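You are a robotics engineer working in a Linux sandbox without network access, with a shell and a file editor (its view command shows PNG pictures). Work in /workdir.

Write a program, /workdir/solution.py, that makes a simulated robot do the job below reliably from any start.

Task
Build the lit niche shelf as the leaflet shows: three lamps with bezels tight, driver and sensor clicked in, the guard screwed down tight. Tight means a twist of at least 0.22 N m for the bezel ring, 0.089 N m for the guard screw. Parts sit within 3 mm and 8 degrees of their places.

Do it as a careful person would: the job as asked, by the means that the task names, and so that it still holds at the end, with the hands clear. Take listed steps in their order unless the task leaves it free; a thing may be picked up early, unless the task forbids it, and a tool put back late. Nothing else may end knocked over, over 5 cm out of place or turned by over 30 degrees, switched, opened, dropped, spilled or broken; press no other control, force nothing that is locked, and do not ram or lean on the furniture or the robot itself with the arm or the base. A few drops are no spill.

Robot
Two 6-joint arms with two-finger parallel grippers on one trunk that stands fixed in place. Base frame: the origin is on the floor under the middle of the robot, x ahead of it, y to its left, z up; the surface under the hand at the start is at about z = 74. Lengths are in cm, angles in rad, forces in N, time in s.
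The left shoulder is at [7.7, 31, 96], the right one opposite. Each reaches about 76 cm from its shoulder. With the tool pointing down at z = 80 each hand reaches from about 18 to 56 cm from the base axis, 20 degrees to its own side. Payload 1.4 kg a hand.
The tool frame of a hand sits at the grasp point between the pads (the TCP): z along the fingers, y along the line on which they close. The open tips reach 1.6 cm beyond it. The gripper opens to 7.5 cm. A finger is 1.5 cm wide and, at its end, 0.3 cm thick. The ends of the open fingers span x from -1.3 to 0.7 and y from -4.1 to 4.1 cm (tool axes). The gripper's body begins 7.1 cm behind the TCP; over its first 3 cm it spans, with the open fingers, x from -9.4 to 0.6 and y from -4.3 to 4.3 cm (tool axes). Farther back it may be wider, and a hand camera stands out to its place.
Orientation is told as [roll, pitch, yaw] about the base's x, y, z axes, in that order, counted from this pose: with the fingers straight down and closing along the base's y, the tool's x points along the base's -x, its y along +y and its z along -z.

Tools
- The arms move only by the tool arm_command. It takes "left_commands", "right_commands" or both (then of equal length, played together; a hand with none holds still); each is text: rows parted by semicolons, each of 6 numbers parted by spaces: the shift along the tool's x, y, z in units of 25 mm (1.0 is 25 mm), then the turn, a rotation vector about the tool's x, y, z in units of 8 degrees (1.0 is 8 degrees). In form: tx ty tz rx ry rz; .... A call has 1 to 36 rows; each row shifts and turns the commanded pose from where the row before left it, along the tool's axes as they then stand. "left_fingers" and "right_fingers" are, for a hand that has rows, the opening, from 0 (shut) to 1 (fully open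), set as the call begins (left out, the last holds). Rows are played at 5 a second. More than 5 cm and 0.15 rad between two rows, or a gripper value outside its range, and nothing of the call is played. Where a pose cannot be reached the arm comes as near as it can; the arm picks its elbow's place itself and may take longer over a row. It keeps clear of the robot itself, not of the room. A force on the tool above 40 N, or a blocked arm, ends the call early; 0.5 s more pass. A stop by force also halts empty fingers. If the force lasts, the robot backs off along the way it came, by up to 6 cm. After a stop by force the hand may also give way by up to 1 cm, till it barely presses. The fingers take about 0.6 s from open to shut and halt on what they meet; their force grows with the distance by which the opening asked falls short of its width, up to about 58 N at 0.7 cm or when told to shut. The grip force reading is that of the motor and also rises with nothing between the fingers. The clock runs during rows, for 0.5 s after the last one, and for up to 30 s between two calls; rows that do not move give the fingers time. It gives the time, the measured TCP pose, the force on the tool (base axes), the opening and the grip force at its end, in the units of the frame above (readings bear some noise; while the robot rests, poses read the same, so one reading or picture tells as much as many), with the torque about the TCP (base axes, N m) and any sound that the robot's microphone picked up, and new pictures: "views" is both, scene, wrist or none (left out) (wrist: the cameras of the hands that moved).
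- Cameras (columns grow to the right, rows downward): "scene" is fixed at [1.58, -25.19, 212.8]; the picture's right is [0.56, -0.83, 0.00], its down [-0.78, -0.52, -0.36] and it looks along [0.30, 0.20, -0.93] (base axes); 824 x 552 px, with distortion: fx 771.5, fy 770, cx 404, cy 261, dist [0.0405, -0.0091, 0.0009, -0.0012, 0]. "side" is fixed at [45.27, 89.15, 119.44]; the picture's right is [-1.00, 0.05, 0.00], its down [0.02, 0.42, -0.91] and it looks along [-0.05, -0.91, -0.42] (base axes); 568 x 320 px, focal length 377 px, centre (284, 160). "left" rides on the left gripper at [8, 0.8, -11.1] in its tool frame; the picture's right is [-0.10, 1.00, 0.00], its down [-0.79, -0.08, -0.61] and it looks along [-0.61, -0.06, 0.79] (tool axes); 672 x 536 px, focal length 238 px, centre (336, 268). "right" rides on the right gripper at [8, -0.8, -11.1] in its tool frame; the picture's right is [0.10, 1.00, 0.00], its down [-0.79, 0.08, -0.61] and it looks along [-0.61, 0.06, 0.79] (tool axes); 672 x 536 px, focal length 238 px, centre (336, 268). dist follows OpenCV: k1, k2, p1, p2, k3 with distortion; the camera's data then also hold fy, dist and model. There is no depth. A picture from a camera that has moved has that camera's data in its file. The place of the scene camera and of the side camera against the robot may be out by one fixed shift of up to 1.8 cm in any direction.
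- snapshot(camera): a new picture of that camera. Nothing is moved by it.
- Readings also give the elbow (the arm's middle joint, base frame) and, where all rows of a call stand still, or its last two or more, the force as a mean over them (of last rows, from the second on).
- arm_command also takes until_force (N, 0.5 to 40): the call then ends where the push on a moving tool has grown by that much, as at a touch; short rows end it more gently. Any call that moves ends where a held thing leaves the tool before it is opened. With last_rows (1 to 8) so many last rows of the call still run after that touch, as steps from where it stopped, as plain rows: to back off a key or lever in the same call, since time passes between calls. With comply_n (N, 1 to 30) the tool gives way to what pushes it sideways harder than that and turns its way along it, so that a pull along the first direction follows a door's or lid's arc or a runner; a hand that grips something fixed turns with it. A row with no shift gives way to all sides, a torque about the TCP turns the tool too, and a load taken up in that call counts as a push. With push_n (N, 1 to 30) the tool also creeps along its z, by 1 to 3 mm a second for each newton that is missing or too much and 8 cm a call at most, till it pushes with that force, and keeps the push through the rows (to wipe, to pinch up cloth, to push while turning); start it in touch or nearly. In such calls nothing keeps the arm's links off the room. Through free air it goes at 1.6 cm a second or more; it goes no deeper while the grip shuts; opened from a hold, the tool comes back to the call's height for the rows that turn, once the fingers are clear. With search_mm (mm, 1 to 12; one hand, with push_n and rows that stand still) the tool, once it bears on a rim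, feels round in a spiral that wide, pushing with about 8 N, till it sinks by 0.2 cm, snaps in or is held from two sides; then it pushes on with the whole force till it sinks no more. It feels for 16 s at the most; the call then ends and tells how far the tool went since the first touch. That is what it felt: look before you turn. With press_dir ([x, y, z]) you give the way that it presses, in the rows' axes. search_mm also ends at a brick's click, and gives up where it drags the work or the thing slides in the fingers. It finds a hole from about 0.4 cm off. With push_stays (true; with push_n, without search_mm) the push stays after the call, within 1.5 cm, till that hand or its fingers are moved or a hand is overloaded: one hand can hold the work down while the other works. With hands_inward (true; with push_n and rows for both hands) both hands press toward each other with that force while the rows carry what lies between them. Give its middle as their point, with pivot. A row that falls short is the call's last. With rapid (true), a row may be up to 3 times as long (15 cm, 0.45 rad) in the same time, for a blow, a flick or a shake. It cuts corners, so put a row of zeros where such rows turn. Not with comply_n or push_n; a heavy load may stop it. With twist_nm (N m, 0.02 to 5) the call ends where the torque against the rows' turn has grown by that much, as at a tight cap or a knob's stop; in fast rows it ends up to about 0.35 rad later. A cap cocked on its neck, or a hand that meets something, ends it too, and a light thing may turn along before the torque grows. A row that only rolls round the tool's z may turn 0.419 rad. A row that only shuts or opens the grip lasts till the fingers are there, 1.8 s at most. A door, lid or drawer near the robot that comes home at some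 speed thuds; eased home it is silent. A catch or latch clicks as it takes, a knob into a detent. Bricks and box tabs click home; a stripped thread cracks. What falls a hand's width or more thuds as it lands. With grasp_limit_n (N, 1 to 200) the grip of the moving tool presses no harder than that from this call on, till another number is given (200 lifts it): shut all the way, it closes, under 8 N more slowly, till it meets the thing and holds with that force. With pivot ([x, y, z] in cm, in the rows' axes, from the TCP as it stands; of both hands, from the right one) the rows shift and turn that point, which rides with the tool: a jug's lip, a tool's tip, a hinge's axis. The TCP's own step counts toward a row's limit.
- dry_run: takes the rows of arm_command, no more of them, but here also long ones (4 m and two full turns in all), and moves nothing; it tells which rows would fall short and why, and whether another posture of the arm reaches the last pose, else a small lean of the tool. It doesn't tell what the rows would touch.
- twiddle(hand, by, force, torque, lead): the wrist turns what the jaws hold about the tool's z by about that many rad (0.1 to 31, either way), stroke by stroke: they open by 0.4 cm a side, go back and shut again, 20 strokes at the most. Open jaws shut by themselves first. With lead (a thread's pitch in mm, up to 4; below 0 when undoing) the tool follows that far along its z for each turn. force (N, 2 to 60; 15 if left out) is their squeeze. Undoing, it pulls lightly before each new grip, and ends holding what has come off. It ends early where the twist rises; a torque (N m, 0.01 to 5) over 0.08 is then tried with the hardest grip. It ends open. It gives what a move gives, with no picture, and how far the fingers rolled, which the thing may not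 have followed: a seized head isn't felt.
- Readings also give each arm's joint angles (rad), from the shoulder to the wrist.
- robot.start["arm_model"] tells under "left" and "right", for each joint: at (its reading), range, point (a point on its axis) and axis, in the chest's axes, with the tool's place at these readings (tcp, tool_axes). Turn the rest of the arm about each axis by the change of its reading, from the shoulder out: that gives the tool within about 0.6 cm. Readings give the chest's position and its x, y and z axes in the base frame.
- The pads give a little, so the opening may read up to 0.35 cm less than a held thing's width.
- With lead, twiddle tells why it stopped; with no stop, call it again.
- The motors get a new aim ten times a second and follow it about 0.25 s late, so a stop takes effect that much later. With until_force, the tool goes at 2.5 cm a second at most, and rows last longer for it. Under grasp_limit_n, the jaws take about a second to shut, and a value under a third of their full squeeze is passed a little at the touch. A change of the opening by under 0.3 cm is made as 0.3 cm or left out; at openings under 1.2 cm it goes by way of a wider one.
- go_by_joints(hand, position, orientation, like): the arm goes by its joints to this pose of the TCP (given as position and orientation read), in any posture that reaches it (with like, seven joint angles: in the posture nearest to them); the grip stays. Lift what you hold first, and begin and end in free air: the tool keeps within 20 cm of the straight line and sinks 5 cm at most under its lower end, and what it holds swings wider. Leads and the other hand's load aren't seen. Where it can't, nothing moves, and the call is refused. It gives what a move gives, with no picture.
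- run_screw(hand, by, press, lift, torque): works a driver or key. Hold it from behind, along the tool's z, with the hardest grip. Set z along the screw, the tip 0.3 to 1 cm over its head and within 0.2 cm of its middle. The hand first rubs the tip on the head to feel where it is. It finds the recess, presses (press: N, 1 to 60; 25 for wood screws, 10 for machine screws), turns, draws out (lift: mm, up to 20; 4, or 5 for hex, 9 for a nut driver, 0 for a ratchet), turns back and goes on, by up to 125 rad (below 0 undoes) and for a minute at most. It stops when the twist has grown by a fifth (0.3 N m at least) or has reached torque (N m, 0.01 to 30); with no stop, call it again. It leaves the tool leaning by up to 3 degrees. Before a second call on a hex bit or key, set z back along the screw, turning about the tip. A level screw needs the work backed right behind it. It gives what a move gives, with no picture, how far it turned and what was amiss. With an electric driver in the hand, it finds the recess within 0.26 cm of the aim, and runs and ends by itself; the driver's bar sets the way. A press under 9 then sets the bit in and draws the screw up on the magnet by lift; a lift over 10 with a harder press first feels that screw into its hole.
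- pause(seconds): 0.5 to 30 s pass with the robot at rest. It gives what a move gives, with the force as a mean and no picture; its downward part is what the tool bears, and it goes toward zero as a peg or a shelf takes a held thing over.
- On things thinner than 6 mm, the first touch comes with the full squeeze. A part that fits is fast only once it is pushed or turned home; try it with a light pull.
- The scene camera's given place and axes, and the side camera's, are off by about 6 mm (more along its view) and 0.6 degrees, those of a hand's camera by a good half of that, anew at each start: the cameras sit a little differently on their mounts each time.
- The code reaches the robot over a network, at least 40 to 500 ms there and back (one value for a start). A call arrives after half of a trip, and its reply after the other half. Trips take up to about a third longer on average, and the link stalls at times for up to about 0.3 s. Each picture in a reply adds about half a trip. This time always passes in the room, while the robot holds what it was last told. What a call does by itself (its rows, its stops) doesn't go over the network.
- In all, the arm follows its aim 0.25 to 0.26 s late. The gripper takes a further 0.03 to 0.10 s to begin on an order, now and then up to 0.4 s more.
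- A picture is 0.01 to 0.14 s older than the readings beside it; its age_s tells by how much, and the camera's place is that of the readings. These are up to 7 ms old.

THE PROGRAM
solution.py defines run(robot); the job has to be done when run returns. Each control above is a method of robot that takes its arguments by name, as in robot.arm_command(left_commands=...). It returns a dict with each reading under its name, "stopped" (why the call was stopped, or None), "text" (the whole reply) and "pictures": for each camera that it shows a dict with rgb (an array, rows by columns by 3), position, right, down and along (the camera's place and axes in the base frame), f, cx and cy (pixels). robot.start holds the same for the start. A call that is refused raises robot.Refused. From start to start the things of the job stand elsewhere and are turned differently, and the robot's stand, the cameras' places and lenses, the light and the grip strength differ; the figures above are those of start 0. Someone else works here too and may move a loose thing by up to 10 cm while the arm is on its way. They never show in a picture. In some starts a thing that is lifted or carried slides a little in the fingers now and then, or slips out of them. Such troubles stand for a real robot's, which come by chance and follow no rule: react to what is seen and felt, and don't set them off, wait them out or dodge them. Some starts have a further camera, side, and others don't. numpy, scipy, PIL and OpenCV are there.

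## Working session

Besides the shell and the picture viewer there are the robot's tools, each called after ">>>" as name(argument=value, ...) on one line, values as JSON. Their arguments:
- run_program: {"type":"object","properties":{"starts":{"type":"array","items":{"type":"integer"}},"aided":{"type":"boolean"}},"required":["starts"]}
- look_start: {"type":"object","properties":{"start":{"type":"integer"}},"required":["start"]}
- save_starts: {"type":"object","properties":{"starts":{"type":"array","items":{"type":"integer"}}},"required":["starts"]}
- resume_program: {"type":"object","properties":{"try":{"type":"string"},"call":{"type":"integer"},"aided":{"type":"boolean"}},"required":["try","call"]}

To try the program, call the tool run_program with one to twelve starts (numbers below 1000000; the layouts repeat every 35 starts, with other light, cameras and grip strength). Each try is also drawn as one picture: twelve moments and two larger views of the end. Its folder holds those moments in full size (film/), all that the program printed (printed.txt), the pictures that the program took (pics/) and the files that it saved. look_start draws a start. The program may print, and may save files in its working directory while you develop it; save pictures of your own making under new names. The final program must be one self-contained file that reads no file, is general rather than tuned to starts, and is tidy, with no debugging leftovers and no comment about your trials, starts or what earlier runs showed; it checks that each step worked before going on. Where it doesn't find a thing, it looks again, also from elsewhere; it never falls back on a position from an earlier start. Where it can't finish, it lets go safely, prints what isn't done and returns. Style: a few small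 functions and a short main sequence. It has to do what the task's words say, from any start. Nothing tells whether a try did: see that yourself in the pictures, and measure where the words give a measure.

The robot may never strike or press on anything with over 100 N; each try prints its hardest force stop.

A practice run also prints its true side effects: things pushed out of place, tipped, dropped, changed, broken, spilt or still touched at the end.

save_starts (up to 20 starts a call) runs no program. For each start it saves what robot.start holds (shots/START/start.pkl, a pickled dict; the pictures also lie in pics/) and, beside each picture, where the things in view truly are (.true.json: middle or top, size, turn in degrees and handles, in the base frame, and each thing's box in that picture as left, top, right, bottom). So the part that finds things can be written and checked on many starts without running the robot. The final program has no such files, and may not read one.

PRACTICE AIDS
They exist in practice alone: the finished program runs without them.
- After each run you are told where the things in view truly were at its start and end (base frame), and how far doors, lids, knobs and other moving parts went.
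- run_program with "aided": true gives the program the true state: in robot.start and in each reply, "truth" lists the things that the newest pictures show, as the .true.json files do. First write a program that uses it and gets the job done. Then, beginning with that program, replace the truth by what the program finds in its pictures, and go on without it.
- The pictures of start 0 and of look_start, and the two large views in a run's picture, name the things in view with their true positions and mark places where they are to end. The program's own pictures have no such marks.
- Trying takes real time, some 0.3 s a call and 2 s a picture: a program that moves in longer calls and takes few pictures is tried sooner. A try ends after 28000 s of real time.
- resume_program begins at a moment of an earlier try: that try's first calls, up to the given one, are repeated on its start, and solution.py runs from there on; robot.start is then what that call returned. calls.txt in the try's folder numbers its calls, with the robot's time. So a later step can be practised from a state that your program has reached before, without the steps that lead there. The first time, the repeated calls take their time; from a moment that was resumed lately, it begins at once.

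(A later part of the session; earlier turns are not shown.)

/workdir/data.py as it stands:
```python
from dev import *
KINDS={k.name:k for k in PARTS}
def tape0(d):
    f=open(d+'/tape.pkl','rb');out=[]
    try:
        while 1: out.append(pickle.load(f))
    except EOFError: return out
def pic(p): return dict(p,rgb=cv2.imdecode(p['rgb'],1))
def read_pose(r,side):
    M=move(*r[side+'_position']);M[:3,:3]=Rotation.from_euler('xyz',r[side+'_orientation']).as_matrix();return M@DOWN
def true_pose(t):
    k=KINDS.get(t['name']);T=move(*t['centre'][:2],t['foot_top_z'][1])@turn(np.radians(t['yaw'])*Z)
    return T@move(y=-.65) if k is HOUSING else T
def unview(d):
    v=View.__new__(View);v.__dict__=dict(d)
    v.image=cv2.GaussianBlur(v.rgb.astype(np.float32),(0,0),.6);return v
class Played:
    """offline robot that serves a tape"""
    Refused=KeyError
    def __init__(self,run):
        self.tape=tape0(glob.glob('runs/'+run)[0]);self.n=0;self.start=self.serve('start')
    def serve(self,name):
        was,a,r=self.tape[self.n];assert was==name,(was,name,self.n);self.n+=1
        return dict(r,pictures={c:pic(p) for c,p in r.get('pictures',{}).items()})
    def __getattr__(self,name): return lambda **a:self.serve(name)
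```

```bash
cd /workdir && cat src/c_models.py src/f_rig.py
```

```text
# ---------------------------------------------------------------- shapes of the gripper and the shelf

CAMERA = {"left": pose_of([8.04, 0.785, -11.13, -0.496, -0.548, 1.601]),
          "right": pose_of([8.04, -0.785, -11.13, -0.533, -0.484, 1.415])}
FINGER_INSIDE = np.array([[0.45, 0.02, 1.55], [-0.55, 0.02, 1.51], [-0.87, 0.02, 1.27], [-1.11, 0.02, 0.92],
                          [-1.61, 0.03, 0.33], [-2.13, 0.04, -0.24], [-2.9, 0.09, -1.08], [-3.66, 0.15, -1.89],
                          [-4.43, 0.2, -2.74]])
FINGER_OUTSIDE = np.array([[0.52, 0.3, 1.34], [0.52, 0.43, 0.69], [0.53, 0.55, 0.0], [0.55, 0.69, -0.81],
                           [0.55, 0.83, -1.39], [0.58, 1.04, -1.93], [0.59, 1.43, -2.86], [0.58, 1.93, -4.04],
                           [0.55, 2.24, -4.71], [0.47, 2.5, -5.41]])
FINGER_ROOT = np.array([[0.5, 2.6, -7.0], [0.5, 0.3, -7.0], [-7.0, 0.3, -5.5]])


def on_finger(points, width, sign):
    return (np.asarray(points) + width / 2 * Y) * [1, sign, 1]


def hand_points(width):
    """Points on the fingers, the gripper's body and its camera."""
    sides = ((1.55, -0.55, 0.3), (1.0, -1.05, 0.4), (0.2, -1.7, 0.55), (-1.1, -2.9, 0.8), (-2.0, -3.7, 1.1),
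             (-2.8, -4.4, 1.4), (-4.1, -5.7, 2.0), (-5.5, -7, 2.5))
    finger = [p for z, x, y in sides for p in ([0.53, y, z], [x, 0.25, z], [0.53, 0, z])]
    finger += [[x, y, -5.3] for x in (-9.4, -8.2) for y in (0, 1.3, 2.6)]
    body = [[x, y, -7.1] for x in (-9.4, -4.4, 0.6) for y in (-4.3, 0, 4.3)]
    camera = [[x, y, z] for x, z in ((10.8, -12.1), (9.1, -10.2), (6.6, -10.2)) for y in (-2.2, 0, 2.2)]
    return np.vstack([on_finger(finger, width, 1), on_finger(finger, width, -1), body, camera])


def fingertips():
    """Points close together on the ends of the shut fingers."""
    outlines = [np.r_[on_finger(FINGER_INSIDE[:7] + 0.25 * Y, 0, sign)[::-1], on_finger(FINGER_OUTSIDE[:6], 0, sign)] for sign in (-1, 1)]
    return np.vstack([np.linspace(a, b, 5) for outline in outlines for a, b in zip(outline, outline[1:])])


def finger_edges(width):
    rows = []
    for sign in (-1, 1):
        for outline, across in ((FINGER_INSIDE, -Y), (FINGER_OUTSIDE, Y)):
            p = on_finger(outline, width, sign)
            rows += [line(a, b, sign * across, LIGHTER, 0.2) for a, b in zip(p, p[1:])]
        rows.append(line(*on_finger([[0.51, 0.05, 1.55], [0.51, 0.25, 1.55]], width, sign), X + Z, LIGHTER, 0.07))
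    return np.vstack(rows)


LAMPS = [np.array([x, -4.2, 0]) for x in (-9.6, 0, 9.6)]
KEY = np.array([0, 3.7, 0])
POCKET = np.array([-3.2, 4.8, 0])
SCREW_HOLES = [POCKET + 7.3 * s * X for s in (-1, 1)]
SENSOR_HOLE = np.array([10.8, 4.8, 0])
SHELF_TOP = TABLE + 2.8
# The white channels on the shelf, the housings' lugs and the holes in the guard's tabs: middle and half sides.
SHELF_MARKS = ([((0.6, 1.5, 0), 10.4, 0.2), ((0, 2.3, 0), 0.2, 0.8), ((10.8, 2.8, 0), 0.2, 1.3)]
               + [(c + 5 * Y, 0.2, 0.8) for c in LAMPS] + [(c + [0, 3.5, 0.2], 0.65, 0.75) for c in LAMPS]
               + [(c + 0.1 * Z, 0.27, 0.27) for c in SCREW_HOLES])


def shelf_edges():
    rows = [arc(c, 2.635, LIGHTER) for c in LAMPS] + [arc(c + KEY, 0.315, LIGHTER, 8) for c in LAMPS]
    rows += [arc(c, 0.21, LIGHTER, 8) for c in SCREW_HOLES] + [arc(SENSOR_HOLE, 0.81, LIGHTER, 16)]
    rows += [rectangle(POCKET, 5.535, 1.84, LIGHTER), rectangle([0, 0, 0], 15, 8.5, BLUER - 0.7 * X, 1.0, 0.5)]
    for s in (-1, 1):
        h = 0.155 * s
        rows += [line([a, 1.5 + h, 0], [b, 1.5 + h, 0], s * Y, -BLUER) for a, b in ((-9.2, -0.5), (0.5, 9.1))]
        rows += [line([x + h, a, 0], [x + h, b, 0], s * X, -BLUER, 0.3) for x, a, b in
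                 ((-9.6, 0.1, 1.2), (0, 0.1, 1.2), (0, 1.8, 2.8), (9.6, 0.1, 1.2), (10.8, 1.8, 3.7))]
    return np.vstack(rows)


SHELF_EDGES = shelf_edges()


# ---------------------------------------------------------------- shapes of the parts; each has its top at z = 0

def housing_edges(eye):
    tab = [line([0.6 * s, 3.0, -1], [0.6 * s, 4.1, -1], s * X, -PALER, 0.14) for s in (-1, 1)]
    tab.append(line([-0.45, 4.2, -1], [0.45, 4.2, -1], Y, -PALER, 0.14))
    flange = arc([0, 0, -1], 2.88, -PALER, 48, PI / 2 + 0.25, 2.5 * PI - 0.25)
    return np.vstack([arc([0, 0, 0], 2.115, LIGHTER, 44), unhidden(np.vstack([flange] + tab), eye, move(), 0, 2.6)])


def module_edges(eye):
    marks = [rectangle([1.412 * s, 0, 0.01], 0.3, 0.11, LIGHTER, 0.12, 0.05) for s in (-1, 1)]
    return np.vstack([arc([0, 0, 0], 2.092, -PALER, 44), arc([0, 0, 0.03], 0.875, BLUER, 24)] + marks)


def diffuser_edges(eye):
    return arc([0, 0, 0], 2.41, -PALER, 64)


def bezel_edges(eye):
    facing = np.arctan2(eye[1], eye[0])
    return np.vstack([drum(eye, 2.815, 0, -2.28, LIGHTER, 60), arc([0, 0, 0], 2.03, -LIGHTER, 16, facing - 1, facing + 1)])


def sensor_edges(eye):
    if eye[2] > 0:
        return np.vstack([arc([0, 0, -0.06], 1.07, -PALER, 28), arc([0, 0, 0.02], 0.375, -BLUER + X, 20)])
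    flange = unhidden(arc([0, 0, -1.0], 1.05, -PALER, 28), eye, move(z=-1.0), 0, 0.85, 1.2)
    return np.r_[flange, arc([0, 0, -2.2], 0.76, -LIGHTER, 24)]


def driver_edges(eye):
    outline = rectangle([0, 0, 0], 5.49, 1.81, -PALER)
    wall = ((eye - outline[:, :3]) * outline[:, 6:9]).sum(1)
    outline[wall > 1.8, 9:] -= LIGHTER
    outline[(wall > 0) & (wall <= 1.8), 2] = -3.2   # of a side that shows as a narrow strip, the lower edge stands out
    return np.vstack([outline, rectangle([3.785, 0, 0], 0.8, 0.4, BLUER, 0.15, 0.08)])


def guard_edges(eye):
    top = rectangle([0, 0, 0], 5.85, 2.12, -PALER)
    top = top[abs(top[:, 1]) > 1.1]
    wall = ((eye - top[:, :3]) * top[:, 6:9]).sum(1) > 2
    foot = placed(move(z=-1.3), top[wall])
    top[wall, 9:], foot[:, 9:] = -LIGHTER, LIGHTER
    rows = [top, foot]
    for s in (-1, 1):
        rows += [line([x + 0.12 * s, -1.1, 0], [x + 0.12 * s, 1.1, 0], s * X, LIGHTER, 0.7) for x in span(4, 0.8)]
        rows += [line([x - 0.05, 1.3 * s, 0], [x + 0.05, 1.3 * s, 0], s * Y, LIGHTER) for x in span(4, 0.8)]
        tab = [line([6.1 * s, y, -1.15], [8.1 * s, y, -1.15], y / 0.95 * Y, -PALER, 0.3) for y in (-0.95, 0.95)]
        tab.append(line([8.2 * s, -0.8, -1.15], [8.2 * s, 0.8, -1.15], s * X, -PALER, 0.25))
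        rows.append(unhidden(np.vstack(tab), eye, move(), (5.85, 2.15), 0.1))
    return np.vstack(rows)


def head_edges(eye):
    return arc([0, 0, -0.14], 0.39, -LIGHTER, 24)


# Colours as lightness and blueness over the table's wood, then how far each may be off.
BLACK, METAL, GREY = (-1.0, 0.33, 0.45, 0.17), (0.0, 0.31, 0.45, 0.12), (-0.25, 0.37, 0.25, 0.12)
WHITE, CREAM, YELLOW = (0.36, 0.3, 0.22, 0.12), (0.36, 0.15, 0.16, 0.07), (0.2, -0.85, 0.3, 0.6)
SENSOR_TOP, PALE = (0.3, 0.4, 0.35, 0.3), (0.15, 0.27, 0.45, 0.13)
TABLE_WOOD, SHADED, ORANGE = (-0.05, 0.0, 0.22, 0.12), (-0.4, 0.02, 0.6, 0.17), (-0.15, -0.22, 0.4, 0.14)


@dataclass(eq=False)
class Kind:
    """A kind of part. Seen from above it is a rectangle of half sides `half`, grown by `radius`."""
    name: str
    radius: float
    height: float
    looks: list             # colours, each with the distances from the rectangle between which it shows
    edges: object
    width: float            # between the pads
    depth: float            # how far the fingers reach down its sides
    seats: list = ()        # where its top belongs on the shelf
    entry: float = 0.0      # how far over its seat it meets the rim of its hole
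    short: float = 0.0      # how far over its seat it stays till it is pressed or turned home
    ways: int = 0           # in how many turns it fits; 0 for all
    half: tuple = (0, 0)
    handles: tuple = ((0, 0),)
    weight: float = 0.0
    leans: float = 0.0      # how far it may lean where it lies
    lying: float = 0.0      # its tilt when it lies on its side, if it is apt to
    profile: tuple = ()     # radius and depth of rings round it, unless it is as wide all the way down

    def outline(self):
        a = np.arange(16) * PI / 8 + 0.01
        out = np.c_[np.cos(a), np.sin(a)]
        rings = self.profile or ((self.radius, 0), (self.radius, self.height))
        return np.vstack([np.c_[r * out + np.sign(out) * self.half, 0 * a - depth] for r, depth in rings])

    def resting(self, R, point):
        """The pose in which it rests on a point when it is turned like this."""
        middle = carry(R, -self.height / 2 * Z)
        return move(*point - np.r_[middle[:2], carry(R, self.outline())[:, 2].min()]) @ R

    def on_side(self, n, tilt=None):
        return [turn(a * Z) @ turn((self.lying if tilt is None else tilt) * Y) for a in np.arange(n) * 2 * PI / n]


def over(points, height):
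    return [move(*point + height * Z) for point in points]


SHELF = Kind("shelf", 0.5, 2.8, [(ORANGE, 0, 0.3)], lambda eye: SHELF_EDGES, 4.68, 1.0,
             ways=1, half=(14.5, 8), handles=((0.1, 0.7),), weight=8.0)
HOUSING = Kind("lamp housing", 2.9, 2.6, [(BLACK, 0, 1.4), (METAL, 2.2, 2.6)], housing_edges, 4.86, 0.5,
               over(LAMPS, 1.2), 1.4, ways=1, leans=0.35)
MODULE = Kind("light module", 2.1, 2.4, [(YELLOW, 0, 0.6), (WHITE, 1.2, 1.8)], module_edges, 4.1, 0.75,
              over(LAMPS, 2.1), 1.5, ways=2, leans=0.8)
DIFFUSER = Kind("diffuser", 2.45, 1.2, [(CREAM, 0, 2.2)], diffuser_edges, 4.76, 0.8, over(LAMPS, 2.4), 0.9,
                leans=0.3)
BEZEL = Kind("bezel ring", 2.85, 2.3, [(BLACK, 2.0, 2.7), (SHADED, 3.6, 4.2)], bezel_edges, 5.62, 1.2,
             over(LAMPS, 2.7), 2.0, 0.45, leans=0.3)
SENSOR = Kind("touch sensor", 1.1, 2.2, [(SENSOR_TOP, 0, 0.9), (SHADED, 1.6, 2.1), (SHADED, 1.6, 2.1)], sensor_edges,
              2.1, 0.55, over([SENSOR_HOLE], 1.0), 1.2, 0.25, leans=0.3, lying=1.45,
              profile=((1.1, 0), (1.1, 1.0), (0.76, 2.2)))
DRIVER = Kind("plug-in driver", 0.3, 3.2, [(WHITE, 0, 0.2)], driver_edges, 3.55, 0.8, over([POCKET], 1.0), 2.2, 0.25,
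              ways=1, half=(5.2, 1.5), handles=((2.0, 0), (0, 0)), leans=0.4)
GUARD = Kind("driver guard", 0.3, 1.3, [(GREY, 0, 0.2)], guard_edges, 4.25, 0.95, over([POCKET], 1.3), 1.0,
             ways=2, half=(5.55, 1.85), handles=((0, 0), (3, 0), (-3, 0)), leans=0.3)
SCREW = Kind("guard screw", 0.4, 1.75, [], head_edges, 0.8, 0.33, over(SCREW_HOLES, 0.67), 1.25, 1.0, lying=1.39,
             profile=((0.2, 0), (0.4, 0.14), (0.4, 0.52), (0.2, 0.52), (0.2, 1.6), (0.1, 1.75)))
PARTS = [HOUSING, MODULE, DIFFUSER, BEZEL, SENSOR, DRIVER, GUARD, SCREW]


@dataclass(eq=False)
class Part:
    kind: Kind
    pose: np.ndarray
    sightings: list = field(default_factory=list)   # lines of sight through its top, as pairs of points
    turned: float = 0.0                             # how far it has been screwed in
    fast: bool = False                              # whether it has clicked in or is tight

    @property
    def middle(self):
        return carry(self.pose, -self.kind.height / 2 * Z)

    @property
    def lies(self):
        return abs(self.pose[2, 2]) < 0.6

    def distance(self, points):
        """How far these points lie outside it, seen from above."""
        centre = move(*self.middle) @ turn(yaw_of(self.pose) * Z)
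        return np.maximum(gap(centre, self.kind.half, points) - self.kind.radius, 0)


# ---------------------------------------------------------------- both arms and what is known of the table

class Rig:
    """The arms, the shelf and the parts. A Kalman filter over the arms' errors and the shelf's place
    ties the arms and the cameras together."""

    def __init__(self, robot):
        self.robot = robot
        self.arms = [Arm(robot, side) for side in SIDES]
        self.state = np.r_[USUAL_ERRORS, USUAL_ERRORS, 0, 0, 0]
        self.doubt = block_diag(*[arm.first_doubt() for arm in self.arms], np.eye(3))
        self.scene_shift = np.zeros(3)
        self.fitted = []        # parts on the shelf, with their poses in its frame
        self.loose = []         # what the scene camera takes for parts, the likeliest first
        self.strays = []        # parts that were let go somewhere and should be looked for there first
        self.misses = []        # poses of the tool at which a grasp has failed
        self.corners = []       # places beside which a tray has been pushed away
        self.troubles = 0       # how often the present step has gone wrong
        self.edge = self.trays = self.clutter = self.bare = None

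    @property
    def shelf(self):
        return move(*self.state[-3:-1], SHELF_TOP) @ turn(self.state[-1] * Z)

    def put_shelf(self, T, shift, angle):
        self.state[-3:] = *T[:2, 3], yaw_of(T)
        self.doubt[-3:], self.doubt[:, -3:] = 0, 0
        self.doubt[-3:, -3:] = np.diag([shift, shift, angle]) ** 2

    def set_state(self, state):
        self.state = state
        for arm, errors in zip(self.arms, state[:-3].reshape(2, -1)):
            arm.set_errors(errors)

    def learn(self, arm, seen, vagueness):
        """Take in that this arm's camera sees the shelf at the pose `seen`."""
        relative, before = inv(arm.pose) @ seen, self.state
        noise = (vagueness * np.diag([0.08, 0.08, 0.08, 0.004, 0.004, 0.002])) ** 2
        self.doubt += np.diag(([0.001] * 6 + [0.04] * 3 + [0] * 2) * 2 + [0.1, 0.1, 0.005]) ** 2

        def miss(state):
            self.set_state(state)
            return step_of(relative @ inv(self.shelf) @ arm.pose)

        state = before
        for _ in range(2):
            r = miss(state)
            H = np.array([(r - miss(state + 1e-5 * e)) / 1e-5 for e in np.eye(len(state))]).T
            gain = self.doubt @ H.T @ np.linalg.inv(H @ self.doubt @ H.T + noise)
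            state = before + gain @ (r + H @ (state - before))
        self.doubt = self.doubt - gain @ H @ self.doubt
        trace("learn", arm.side, miss(before) * [10, 10, 10, 57, 57, 57], miss(state) * [10, 10, 10, 57, 57, 57])
        self.set_state(state)

    def shelf_edges(self, eye):
        """The edges of the shelf and of the parts on it, as far as they are in sight."""
        edges = SHELF_EDGES
        for part in self.fitted:
            if part.kind is not SCREW:
                edges = unhidden(edges, eye, part.pose, part.kind.half, part.kind.radius + 0.15)
                edges = np.r_[edges, placed(part.pose, part.kind.edges(carry(inv(part.pose), eye)))]
        return edges

    def find_shelf(self, view, reach, angle):
        """The shelf as this picture shows it, searched within this many cm and rad of where it was."""
        step = max(0.12, reach / 14)
        poses = np.concatenate([shifted(self.shelf @ turn(a * Z), span(reach, step), span(reach, step))
                                for a in span(angle, 0.03)])
        scores = edge_scores(view, self.shelf_edges(carry(inv(self.shelf), view.eye))[::3], poses, 1.5 + reach / 3)
        spread = [reach / 3] * 3 + [angle / 3] * 3
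        fits = [Fit(view, self.shelf_edges, self.shelf, spread, (8, 6, 4, 3, 2, 2) if reach > 1.5 else (4, 3, 2), poses[k])
                for k in np.argsort(-scores)[:1 + 5 * (reach > 1.5)]]
        return max(fits, key=lambda fit: fit.score)

    def sight_shelf(self, arm, view, covered=None):
        """Learn from this picture of the arm's camera; gives the shelf's pose as that picture shows it."""
        view, covered = copy(view), Part(arm.load.kind, arm.pose @ arm.load.pose) if arm.load else covered
        if covered:
            view.free = view.free.copy()
            view.hide(carry(covered.pose, covered.kind.outline()), 4)
        for reach, angle, share, count in ((1.2, 0.03, 0.45, 35), (3, 0.12, 0.55, 60)):
            fit = self.find_shelf(view, reach, angle)
            trace("shelf", reach, fit.count, round(fit.share, 2))
            if fit.share > share and fit.count > count:
                relative = inv(arm.pose) @ fit.pose
                if norm((fit.pose - self.shelf)[:2, 3]) > 0.7 and self.trays:
                    self.put_shelf(fit.pose, 0.5, 0.03)
                self.learn(arm, fit.pose, max(1, 140 / fit.count))
                return arm.pose @ relative
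        raise Trouble("the shelf is not where it was")

    def nearest(self, point):
        return min(self.arms, key=lambda arm: norm(point[:2] - arm.shoulder))

    def use(self, arm):
        """Have the other arm stand aside."""
        for other in self.arms:
            if other is not arm:
                other.park()
        return arm

    def scene(self):
        self.use(None)
        view = View(self.robot.snapshot(camera="scene")["pictures"]["scene"])
        view.pose[:3, 3] += self.scene_shift
        for arm in self.arms:
            for points in arm.outline():
                view.hide(points)
        return Scene(view)

    def study_shelf(self, swings=(0.0, -0.7, 0.7)):
        for arm in self.arms:
            for swing in swings:
                self.use(arm).travel(arm.viewpoint(self.shelf[:3, 3], swing * arm.sign, 8), width=OPEN)
                self.sight_shelf(arm, arm.look())

    def calibrate(self):
        """Find the shelf and the table, and learn the arms' and the cameras' errors."""
        for arm in self.arms:
            arm.calibrate_camera(self.robot.start["pictures"][arm.side])
        scene = self.scene()
        seen, edge = scene.shelf(self.shelf_edges), scene.table_edge()
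        self.put_shelf(seen, 1.5, 0.015)
        self.study_shelf()
        self.scene_shift = (self.shelf - seen)[:3, 3]
        self.edge, *self.trays = [move(*self.scene_shift) @ T for T in [edge] + scene.trays(edge, seen)]

    def refind_shelf(self):
        seen = self.scene().shelf(self.shelf_edges, self.shelf)
        if norm(step_of(inv(self.shelf) @ seen) * [1, 1, 0, 0, 0, 15]) > 1.2:
            self.put_shelf(seen, 1.0, 0.02)
            self.study_shelf()

    def wanted(self, kind):
        return len(kind.seats) - sum(part.kind is kind for part in self.fitted)

    def seated(self, kind, seat):
        return next((part for part in self.fitted if part.kind is kind and part.distance(seat[:3, 3]) == 0), None)

    def missed(self, part):
        """How often the hands have failed where this part lies."""
        return sum(part.distance(T[:3, 3]) < 1.5 for T in self.misses)

    def on_shelf(self):
        return [Part(SHELF, self.shelf)] + [Part(part.kind, self.shelf @ part.pose) for part in self.fitted]

    def surface(self, point):
        """The height of what lies under a point: shelf, tray or table."""
        if gap(self.shelf, SHELF.half, point) == 0:
            return SHELF_TOP
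        return TRAY_TOP if any(gap(T, TRAY, point) < 0.3 for T in self.trays) else TABLE

    def sweep(self):
        """The table as the hands' cameras show it from above."""
        for arm in self.arms:
            for x, y in ((10, 18), (32, 18), (32, 42), (10, 42)):
                self.use(arm).travel(arm.viewpoint(carry(self.edge, [x, y * arm.sign, 0]), 0, 14), width=OPEN)
                yield Scene(arm.look())

    def survey(self, closely=False):
        """See where the loose parts may be and what else stands on the table."""
        scene, found = self.scene(), []
        shelf, *fitted = self.on_shelf()
        where = (carry(inv(self.edge), level(TABLE))[..., 0] > 0.5) & (FROM_SHOULDER < 77)
        for part in fitted:
            where &= part.distance(GRID) > 0.8
        for each in self.sweep() if closely else [scene]:
            for kind in filter(self.wanted, PARTS):
                spots = each.spots(kind, self.wanted(kind) + (12 if kind is SCREW else 2), where)
                if kind.leans and kind is not BEZEL and not closely:    # one that leans may show as just a pale blob
                    blob = [(PALE, 0, 0.7 * kind.radius), (SHADED, kind.radius + 1.2, kind.radius + 1.8)]
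                    spots += [(score / 8, T) for score, T in each.spots(kind, 10, where, blob) if score > 0.45]
                for score, T in spots:
                    height = 0.5 if kind is SCREW else kind.height
                    T[:3, 3] = on_level(each.view, T[:3, 3], self.surface(T[:3, 3]) + height)
                    surface = self.surface(T[:3, 3])
                    found.append((score / (3 if surface == SHELF_TOP else 1.5 if surface > TABLE and kind is SCREW else 1), Part(kind, T)))
        self.loose = []
        for _, part in sorted(found, key=lambda each: -each[0]):
            if all(other.kind is not part.kind or other.distance(part.middle) > 0.5 for other in self.loose):
                self.loose.append(part)
        self.clutter = scene.clutter() * where * (shelf.distance(GRID) > 2.5)
        self.bare = where & (likeness(scene.tones, SHADED) > 0.3) & scene.free

    def likely(self):
        return [part for kind in PARTS for part in [p for p in self.loose if p.kind is kind][:self.wanted(kind)]]
```

```bash
cd /workdir; cat t89.py; cat taps.sh
```

```text
import sys,re,glob
for d in sorted(glob.glob('runs/%s_start*'%sys.argv[1])):
    L=open(d+'/out.txt').read().split('\n'); on=False; out=[]; cur=None
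    for l in L:
        if '===== ' in l:
            on='fix-screw' in l
            if on: out.append([])
        if not on: continue
        m=re.search(r'stroke ([\d.]+) ([\d.]+) ([\d.]+)',l)
        if m: cur=m.groups()
        m=re.search(r'end ([\d.]+) ([\d.]+) ([\d.]+) \[(.*?)\] twists \[(.*)\]',l)
        if m: out[-1].append('%d:%s(%d,%.2f,z%s)'%(float(cur[0]),m.group(5).strip(),float(m.group(3)),float(m.group(2)),m.group(4).split()[2]))
    for o in out: print(d[-7:], ' '.join(o))
#!/bin/bash
for d in $(ls -d /workdir/runs/$1* | sort -t t -k3 -n); do awk '/===== screw[01]/{p=1} /===== fix-screw/{p=0} p' $d/out.txt | grep "off seat\|check guard s\|side \|TROUBLE\|shut" | sed 's/  */ /g; s/\[ /[/g; s/ \]/]/g' | awk -v s=${d##*start} '/shut/{printf "\n%s:%s G%s", s, $1, $3; next} /off seat/{printf " T%s,%s,%s", $4,$5,$6; next} / side /{printf " side%s,%s", $3,$4; next} /check/{printf " CHECK%s,%s", $5,$6; next} {printf " !%s", $NF}' | grep "T\[" | cut -c1-260; done
```

```bash
cd /workdir && python3 t89.py 046 | cut -c1-900 | head -20; ls runs/046_start3 | grep -v '^p0\|^p1' | head; tail -n 30 runs/046_start3/calls.txt | cut -c1-200 | tail -3
```

```text
start10 0:19(40,0.78,z1.) 3:1(39,0.78,z1.4) 6:11(39,0.78,z2.) 9:5(40,0.78,z1.9) 12:13(40,0.80,z2.4) 15:19(40,0.78,z2.2) 17:10(38,0.78,z2.7) 20:8(39,0.78,z2.7) 23:10(38,0.78,z0.9) 26:10(39,0.78,z1.2) 29:5(39,0.78,z2.1) 32:15(39,0.78,z1.1) 35:13(36,0.78,z2.3) 38:13(37,0.78,z2.2) 41:15(37,0.78,z2.5) 44:21(36,0.78,z2.4) 47:24(38,0.78,z2.1)
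start10 0:19(40,0.78,z0.8) 2:14(40,0.78,z0.5) 5:5(39,0.78,z1.2) 8:19(38,0.78,z0.6) 10:10(40,0.78,z1.1) 13:14(40,0.78,z1.2) 16:16(39,0.78,z0.8) 19:18(39,0.78,z0.8) 21:17(39,0.78,z1.3) 24:14(40,0.78,z0.9) 27:20(40,0.78,z1.2) 30:18(40,0.78,z1.1) 32:12(40,0.78,z0.9) 35:18(37,0.78,z0.8) 38:23(34,0.76,z1.1) 40:32(36,0.77,z0.5) 43:31(37,0.76,z1.9) 46:36(37,0.78,z1.) 49:39(37,0.76,z1.6) 51:42(38,0.76,z1.4) 57:9(36,0.78,z0.2) 62:13(39,0.76,z1.) 65:13(38,0.76,z1.) 68:18(38,0.74,z1.3) 70:20(39,0.76,z0.8) 73:25(36,0.76,z0.5) 76:28(39,0.76,z1.3) 79:20(38,0.76,z1.2) 81:27(38,0.76,z1.6) 84:33(39,0.76,z1.7) 87:39(39,0.76,z1.3) 90:42(39,0.76,z1.3) 92:51(35,0.76,z1.5) 95:49(39,0.76,z1.7) 98:52(38,0.74,z1.5) 100:63(38,0.76,z1.) 103:65(39,0.74,z1.7) 106:71(38,0.76,z1.7) 109:81(37,0.78,z1.) 111:20(37,0.77,z0.5) 114:21(37,0.78,z0.7) 117:26(37,0.78,z0.7) 120:30(37,0.78,z0.2) 122:28(36,0.78,z1.) 125:27(36,0.76,
start12 0:10(40,0.78,z2.1) 2:20(42,0.79,z1.8) 5:33(47,0.81,z1.7) 8:30(47,0.79,z1.7) 11:24(43,0.78,z1.7) 14:24(43,0.78,z1.8) 17:18(44,0.78,z1.9) 20:15(43,0.78,z2.3) 22:14(43,0.78,z0.3) 25:14(43,0.78,z0.7) 28:10(44,0.76,z2.3) 31:20(45,0.78,z2.8) 34:15(42,0.78,z1.2) 37:26(43,0.76,z1.4) 40:23(44,0.78,z1.6) 42:28(44,0.76,z2.) 45:32(43,0.78,z2.5) 48:28(41,0.73,z2.3) 51:35(20,0.79,z2.) 54:18(41,0.76,z1.7) 57:34(58,0.76,z1.5)
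start12 0:23(43,0.79,z1.6) 1:19(43,0.79,z1.7) 3:23(44,0.79,z1.4) 5:17(42,0.79,z1.4) 6:18(45,0.79,z1.1) 8:17(44,0.79,z1.6) 10:18(42,0.79,z1.6) 11:15(42,0.79,z1.6) 13:14(43,0.79,z1.) 15:13(46,0.79,z1.4) 16:10(43,0.79,z1.2) 18:4(42,0.79,z1.3) 20:5(47,0.78,z1.4) 22:5(45,0.78,z1.3) 23:5(41,0.78,z1.5) 25:-2(46,0.76,z1.2) 27:2(43,0.78,z0.5) 28:1(43,0.78,z0.5) 30:-5(43,0.78,z0.6) 32:-5(43,0.78,z0.6) 33:-5(42,0.78,z0.3) 35:-4(59,0.76,z0.6) 37:-9(40,0.72,z0.5) 39:19(44,0.76,z0.7) 41:19(45,0.76,z0.6) 42:15(44,0.78,z1.) 44:22(43,0.76,z1.4) 46:16(44,0.76,z1.1)
start21 0:2(46,0.80,z1.7) 3:16(45,0.78,z1.2) 6:10(44,0.78,z1.5) 9:18(45,0.78,z1.7) 12:15(42,0.78,z2.3) 14:15(47,0.78,z2.4) 17:17(47,0.78,z2.2) 20:22(59,0.78,z1.) 23:14(47,0.78,z1.5) 26:15(45,0.78,z1.1) 29:18(44,0.78,z1.4) 32:27(46,0.78,z1.3) 35:34(43,0.78,z1.3) 38:27(45,0.78,z0.7) 41:23(45,0.78,z1.4) 44:27(45,0.78,z1.4) 47:28(59,0.78,z1.9)
start21 0:17(48,0.78,z1.1) 1:20(47,0.78,z1.) 2:27(60,0.78,z1.1) 4:25(44,0.78,z1.3) 5:31(47,0.78,z0.9) 7:42(47,0.80,z1.) 8:37(43,0.78,z1.) 10:41(45,0.80,z1.1) 11:38(43,0.78,z1.1) 12:36(44,0.78,z1.1) 14:43(46,0.78,z1.3) 15:39(46,0.80,z1.1) 17:49(46,0.78,z1.) 18:45(47,0.78,z1.2) 20:49(47,0.78,z1.2) 21:49(46,0.78,z1.) 22:56(47,0.78,z1.2) 24:46(47,0.78,z1.2) 25:53(44,0.78,z1.) 27:48(44,0.80,z1.) 28:56(44,0.78,z1.5) 30:52(47,0.78,z1.6) 31:55(46,0.78,z1.1) 32:56(45,0.78,z1.3) 34:50(44,0.78,z1.5) 35:53(44,0.78,z1.1) 37:63(45,0.78,z1.) 38:27(60,0.72,z1.8) 40:15(19,0.80,z1.4) 41:18(45,0.78,z1.2) 42:21(46,0.78,z1.2)
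start26 0:16(40,0.77,z1.3) 2:15(40,0.77,z1.6) 5:28(40,0.79,z2.) 8:14(39,0.77,z2.3) 10:17(41,0.77,z1.9) 13:29(40,0.77,z1.4) 16:20(39,0.77,z1.3) 19:20(39,0.77,z1.) 21:22(40,0.77,z1.7) 24:17(38,0.77,z1.6) 27:18(39,0.77,z1.9) 30:23(39,0.77,z1.7) 32:18(40,0.77,z2.1) 35:28(37,0.79,z1.1) 38:22(37,0.77,z1.1) 40:30(37,0.77,z1.) 43:30(36,0.77,z0.2) 46:31(36,0.77,z1.5) 49:30(50,0.74,z2.) 51:31(37,0.79,z0.8) 54:27(36,0.79,z1.) 57:32(37,0.79,z0.9) 60:38(37,0.79,z0.8) 62:40(37,0.79,z0.7) 65:38(39,0.77,z1.6) 68:34(39,0.77,z1.7) 73:15(36,0.79,z0.5) 76:19(36,0.79,z0.8) 78:21(36,0.79,z1.3) 81:25(37,0.79,z0.9) 84:21(35,0.77,z2.2) 87:19(38,0.77,z2.1) 89:27(39,0.77,z1.5) 92:23(36,0.79,z0.6) 95:28(37,0.79,z0.4) 98:28(37,0.77,z1.5) 100:31(37,0.79,z1.3) 103:23(35,0.77,z1.9) 106:30(39,0.77,z1.9) 108:31(40,0.77,z1.4) 111:11(36,0.77,z1.) 114:19(37,0.77,z1.) 117:9(36,0.74,z1.6) 120:14(39,0.74,z1.7) 123:11(39,0.74,z
start26 0:6(41,0.77,z0.7) 2:16(41,0.77,z0.7) 5:23(41,0.79,z0.4) 7:28(40,0.79,z1.1) 10:20(40,0.77,z1.1) 13:19(39,0.79,z0.7) 15:25(39,0.77,z0.9) 18:13(40,0.77,z1.1) 20:19(39,0.77,z0.6) 23:17(41,0.77,z0.8) 26:18(38,0.77,z0.8) 28:18(39,0.77,z1.2) 31:16(40,0.77,z0.8) 33:14(37,0.77,z0.7) 36:22(36,0.77,z0.5) 39:21(38,0.77,z0.4) 41:22(36,0.74,z0.7) 44:27(39,0.74,z1.3) 46:20(38,0.74,z1.1) 49:26(38,0.74,z1.1) 52:24(35,0.74,z1.8) 54:27(39,0.74,z1.3) 57:22(34,0.74,z1.6) 59:22(37,0.77,z0.8) 62:22(38,0.74,z0.8) 65:21(49,0.74,z0.8) 67:23(38,0.74,z1.6) 70:30(38,0.74,z1.2) 72:31(37,0.74,z1.6) 75:24(36,0.74,z1.4) 78:30(38,0.74,z0.7) 80:32(38,0.74,z1.1) 83:29(38,0.74,z1.3)
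_start3 0:23(44,0.78,z0.9) 2:6(43,0.78,z1.) 4:13(44,0.78,z1.7) 7:9(42,0.78,z2.2) 9:11(42,0.78,z2.5) 11:6(42,0.78,z1.3) 14:15(43,0.78,z0.9) 16:10(42,0.78,z1.) 18:11(43,0.78,z1.7) 21:18(42,0.78,z1.1) 23:19(43,0.78,z0.9) 25:20(44,0.78,z1.3) 28:16(43,0.78,z1.) 30:19(43,0.78,z1.) 32:14(43,0.78,z1.1) 35:21(37,0.75,z1.6) 37:14(16,0.78,z1.6) 39:12(41,0.75,z1.3) 42:9(17,0.82,z0.5) 44:14(39,0.78,z0.2) 46:14(39,0.78,z0.6) 49:18(53,0.75,z1.5)
_start3 0:4(43,0.78,z2.2) 2:6(42,0.78,z2.2) 5:19(44,0.78,z1.8) 8:14(43,0.78,z1.5) 10:9(43,0.78,z1.7) 13:11(42,0.78,z1.7) 16:9(42,0.78,z1.4) 19:17(43,0.78,z2.) 21:8(41,0.78,z1.7) 24:13(44,0.78,z1.4) 27:11(43,0.78,z1.9) 30:8(42,0.78,z2.) 32:8(42,0.78,z1.5) 35:15(38,0.78,z1.6) 38:19(41,0.78,z1.6) 42:9(19,0.82,z1.1) 45:16(40,0.78,z0.7) 48:21(54,0.78,z1.6) 51:16(41,0.78,z1.3)
start32 0:7(46,0.78,z0.4) 2:8(47,0.78,z1.1) 4:9(48,0.78,z0.8) 6:14(48,0.78,z0.5) 8:9(44,0.78,z1.2) 11:18(48,0.78,z0.8) 13:20(44,0.78,z-0.5) 15:10(44,0.78,z0.2) 17:11(44,0.78,z0.6) 19:17(47,0.78,z-0.) 22:16(47,0.78,z0.2) 24:19(47,0.78,z0.6) 26:13(43,0.78,z0.4) 28:21(44,0.78,z0.5) 30:19(45,0.78,z0.2) 33:23(43,0.78,z-0.3) 35:25(44,0.78,z0.1) 37:37(46,0.78,z0.5) 39:36(46,0.75,z-0.2) 42:45(46,0.75,z-0.4) 44:49(47,0.75,z-0.) 46:37(17,0.78,z0.2) 48:58(44,0.75,z-0.2) 50:53(47,0.75,z-0.1) 53:53(18,0.78,z-0.1) 56:21(44,0.75,z-0.3) 58:12(17,0.78,z-0.2) 60:28(42,0.75,z1.2) 62:28(45,0.75,z0.9) 65:27(44,0.75,z1.1) 67:27(44,0.78,z0.1) 69:30(45,0.78,z0.8) 71:18(45,0.78,z0.5)
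start32 0:23(45,0.81,z2.1) 2:17(47,0.81,z1.7) 4:9(46,0.78,z1.6) 6:11(47,0.78,z1.5) 8:15(44,0.78,z1.4) 11:17(47,0.78,z1.9) 13:7(43,0.78,z1.6) 15:13(45,0.78,z1.7) 17:11(45,0.78,z1.7) 19:9(44,0.78,z2.1) 22:10(47,0.78,z2.4) 24:14(45,0.78,z1.8) 26:10(47,0.78,z1.6) 28:14(43,0.78,z1.9) 30:13(47,0.78,z2.) 33:20(44,0.78,z1.8) 35:16(59,0.78,z1.6) 37:25(44,0.78,z1.5) 39:24(44,0.75,z1.6) 42:16(45,0.75,z2.5) 44:27(46,0.78,z1.1) 46:25(45,0.78,z1.3) 48:31(44,0.78,z2.4) 50:31(45,0.78,z1.7) 53:35(45,0.78,z1.5) 55:19(45,0.78,z1.8)
calls.txt
film
film.png
out.txt
pics
printed.txt
solution.py
tape.pkl
1525 3923.4 s arm_command
1526 3925.0 s arm_command
1527 3926.0 s go_by_joints
```

```bash
cd /workdir && for r in 044 045 046; do echo "== $r"; ./taps.sh $r; echo; done 2>/dev/null | cut -c1-300; grep -h "standing" runs/046*/out.txt | awk '{printf "%.1f ", $3-$4}'
```

```text
== 044

== 045

== 046
3:1056 G0.75 T[3.9,4.7,5.8] T[-0.1,0.1,3.3] T[-0.1,0.1,3.3] CHECK[-0.,0.1
3:1114 G0.78 T[-4.9,-3.1,4.7] T[-0.1,0.2,2.2] T[-0.1,0.2,2.2] CHECK[-0.2,-0.1
10:818 G0.81 T[2.3,3.8,-0.8] T[0.2,0.2,-3.6] T[0.2,0.2,-3.6] CHECK[0.3,-0.3
10:878 G0.78 T[-5.8,-1.4,2.] T[-0.1,-0.3,-0.5] T[-0.1,-0.3,-0.5] CHECK[-0.1,-0.5
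12:1002 G0.79 T[2.7,3.9,1.2] T[-0.1,-0.1,-1.3] T[-0.1,-0.1,-1.3] CHECK[0.,-0.2
12:1120 G0.79 T[-4.9,0.3,3.3] T[-0.5,-0.1,2.5] T[-0.6,-0.1,1.] T[-0.6,-0.1,1.] CHECK[-0.5,-0.3
21:1027 G0.8 T[2.6,2.3,4.8] T[-0.1,0.2,2.3] T[-0.1,0.2,2.3] CHECK[0.1,0.4
21:1347 G0.78 T[-5.7,-2.6,5.7] T[-0.2,0.3,3.1] T[-0.2,0.3,3.1] CHECK[-0.1,-0.
25:974 G0.78 T[-4.9,-0.4,3.1] T[-1.3,-0.9,2.5] T[-2.4,-0.8,1.] T[-2.4,-0.8,1.] T[-2.,-1.,1.] T[-1.9,-1.,0.8] CHECK[-4.8,4.6 !right !sight !screw !sight !sight !screw !sight !sight sideside,* !**options)
26:972 G0.77 T[2.3,3.2,1.5] T[-0.3,-0.3,-1.] T[-0.3,-0.3,-1.] CHECK[-0.3,-0.8 !screw
26:1126 G0.77 T[-4.6,-1.2,2.3] T[-0.8,-0.5,-0.2] T[-0.8,-0.5,-0.2] CHECK[-0.6,-0.5
30:838 G0.78 T[1.6,6.1,4.6] !fingers
30:879 G0.81 T[2.7,6.8,5.7] T[-0.4,-0.2,3.2] T[-0.4,-0.2,3.2] CHECK[-1.5,0.8 !sight
30:1272 G0.78 T[-0.3,-0.4,-0.3] T[-0.4,-0.3,-0.6] T[-0.4,-0.3,-0.7] !one !sight !sight !sight !sight !was !**options)
32:846 G0.78 T[2.5,3.5,2.5] T[0.4,-0.2,0.3] T[0.4,-0.2,0.3] CHECK[0.5,-0.2 !screw
32:930 G0.78 T[-3.5,-0.7,2.6] T[-0.,-0.4,1.1] T[-0.,-0.4,1.1] CHECK[0.2,-0.4

-0.2 0.2 0.1 -0.4 -0.3 -0.4 -0.4 -0.1 0.0 -0.3 -0.1 -0.2 -0.0 -0.2 -0.1 -0.3 -0.1 0.0 -2112.0 0.3 -0.5 1.0 -0.1 -0.3 0.8 -0.3 -1.0 -0.6 -0.8 -0.7 -0.6 -0.7 -0.2 -0.2 -0.7 -0.5 -0.5 0.7 0.1 -0.4 -0.2 -0.0 0.5 1.0 -0.7 -0.6 1.6 -0.0 
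```

```bash
cd /workdir && cat t108.py | head -40; for r in 046; do python3 t108.py $r; done 2>&1 | cut -c1-200 | head -60
```

```text
# every release of a module in a housing: its true state before, and what came of it
from data import *
import sys,glob,re,os
out=[]
for run in sorted(glob.glob('runs/04[1-6]_start*')+glob.glob('runs/03[6-9]_start*')):
    if not os.path.exists(run+'/tape.pkl') or 'light module' not in open(run+'/out.txt').read(): continue
    try: tp=tape0(run)
    except Exception: continue
    def state(i,side):
        r=tp[i][2]; P=read_pose(r,side)[:3,3]
        def near(name):
            ts=[t for t in r.get('truth') or [] if t['name']==name]; return min(ts,key=lambda t:norm(np.array(t['centre'])[:2]-P[:2])) if ts else None
        m,h=near('light module'),near('lamp housing')
        if not m or not h: return None
        y=np.radians(h['yaw']); c=np.array(h['centre'])-0.65*np.array([-np.sin(y),np.cos(y),0])
        return 10*(np.array(m['centre'])-c),m['tilt'],(m['yaw']-h['yaw']+90)%180-90,c,P[2]-m['centre'][2],r[side+'_contact_force'][2]
    for i in range(5,len(tp)-2):
        n,a,r=tp[i]
        for side in SIDES:
            if abs(a.get(side+'_fingers',0)*7.5-5.8)<0.02 and side+'_width' in tp[i-1][2] and abs(tp[i-1][2][side+'_width']-4.07)<0.1:
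                b,c=state(i-2,side),state(i+1,side)
                if b and c and norm(b[0][:2])<10 and b[0][2]<25:
                    pop=norm(b[3]-c[3])>0.25 or c[1]>5
                    out.append((round(b[0][2]),b[1],pop,f"{run[5:].replace('start','')}:{i} {b[0][:2].round()} yaw{b[2]:.0f} hand{b[4]:.2f} F{b[5]:.0f}"))
for z in sorted({o[0] for o in out}):
    sel=[o for o in out if o[0]==z]; print('z',z,'n',len(sel),'tilts',[o[1] for o in sel],'pops',[o[3] for o in sel if o[2]])
for o in out:
    if o[0]==12: print(o)
z 10 n 24 tilts [1, 1, 1, 0, 0, 1, 0, 1, 0, 0, 1, 1, 2, 1, 0, 0, 1, 0, 1, 0, 1, 1, 1, 1] pops []
z 11 n 23 tilts [1, 1, 1, 2, 2, 1, 1, 3, 1, 1, 4, 2, 0, 0, 1, 1, 1, 0, 2, 1, 0, 1, 2] pops []
z 12 n 20 tilts [4, 8, 1, 1, 1, 2, 3, 0, 2, 1, 3, 4, 0, 0, 3, 3, 0, 3, 4, 3] pops ['046_12:280 [-0. -1.] yaw0 hand2.28 F2', '046_23:175 [ 1. -1.] yaw1 hand2.17 F1', '046_25:145 [ 0. -1.] yaw-1 hand1.7
z 13 n 8 tilts [3, 0, 4, 1, 1, 0, 1, 1] pops []
z 14 n 7 tilts [1, 0, 2, 2, 1, 1, 2] pops []
z 15 n 1 tilts [1] pops []
z 16 n 2 tilts [6, 0] pops ['042_24:180 [-0. -1.] yaw1 hand1.68 F1']
(12, 4, False, '041_17:161 [1. 0.] yaw1 hand1.86 F2')
(12, 8, False, '041_17:217 [-0. -1.] yaw1 hand2.03 F3')
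(12, 1, False, '041_24:260 [-0.  0.] yaw0 hand1.65 F1')
(12, 1, False, '042_0:202 [ 1. -0.] yaw0 hand1.94 F1')
(12, 1, False, '042_11:172 [ 1. -0.] yaw-1 hand2.13 F0')
(12, 2, False, '042_19:175 [1. 0.] yaw1 hand2.15 F0')
(12, 3, False, '042_19:200 [ 1. -1.] yaw0 hand1.95 F2')
(12, 0, False, '042_22:147 [1. 0.] yaw1 hand2.14 F0')
(12, 2, False, '042_24:210 [-0. -1.] yaw1 hand1.90 F3')
(12, 1, False, '042_5:229 [0. 0.] yaw0 hand2.02 F2')
(12, 3, False, '042_7:197 [-0. -1.] yaw-1 hand1.92 F2')
(12, 4, False, '046_12:229 [ 1. -1.] yaw1 hand1.96 F2')
(12, 0, np.True_, '046_12:280 [-0. -1.] yaw0 hand2.28 F2')
(12, 0, False, '046_2:203 [-0. -0.] yaw0 hand1.73 F2')
(12, 3, False, '046_21:285 [ 1. -0.] yaw0 hand1.81 F2')
(12, 3, np.True_, '046_23:175 [ 1. -1.] yaw1 hand2.17 F1')
(12, 0, np.True_, '046_25:145 [ 0. -1.] yaw-1 hand1.72 F5')
(12, 3, False, '046_26:147 [ 1. -1.] yaw1 hand2.04 F2')
(12, 4, False, '046_27:157 [1. 0.] yaw1 hand2.02 F3')
(12, 3, False, '046_3:285 [1. 0.] yaw0 hand2.07 F1')
```

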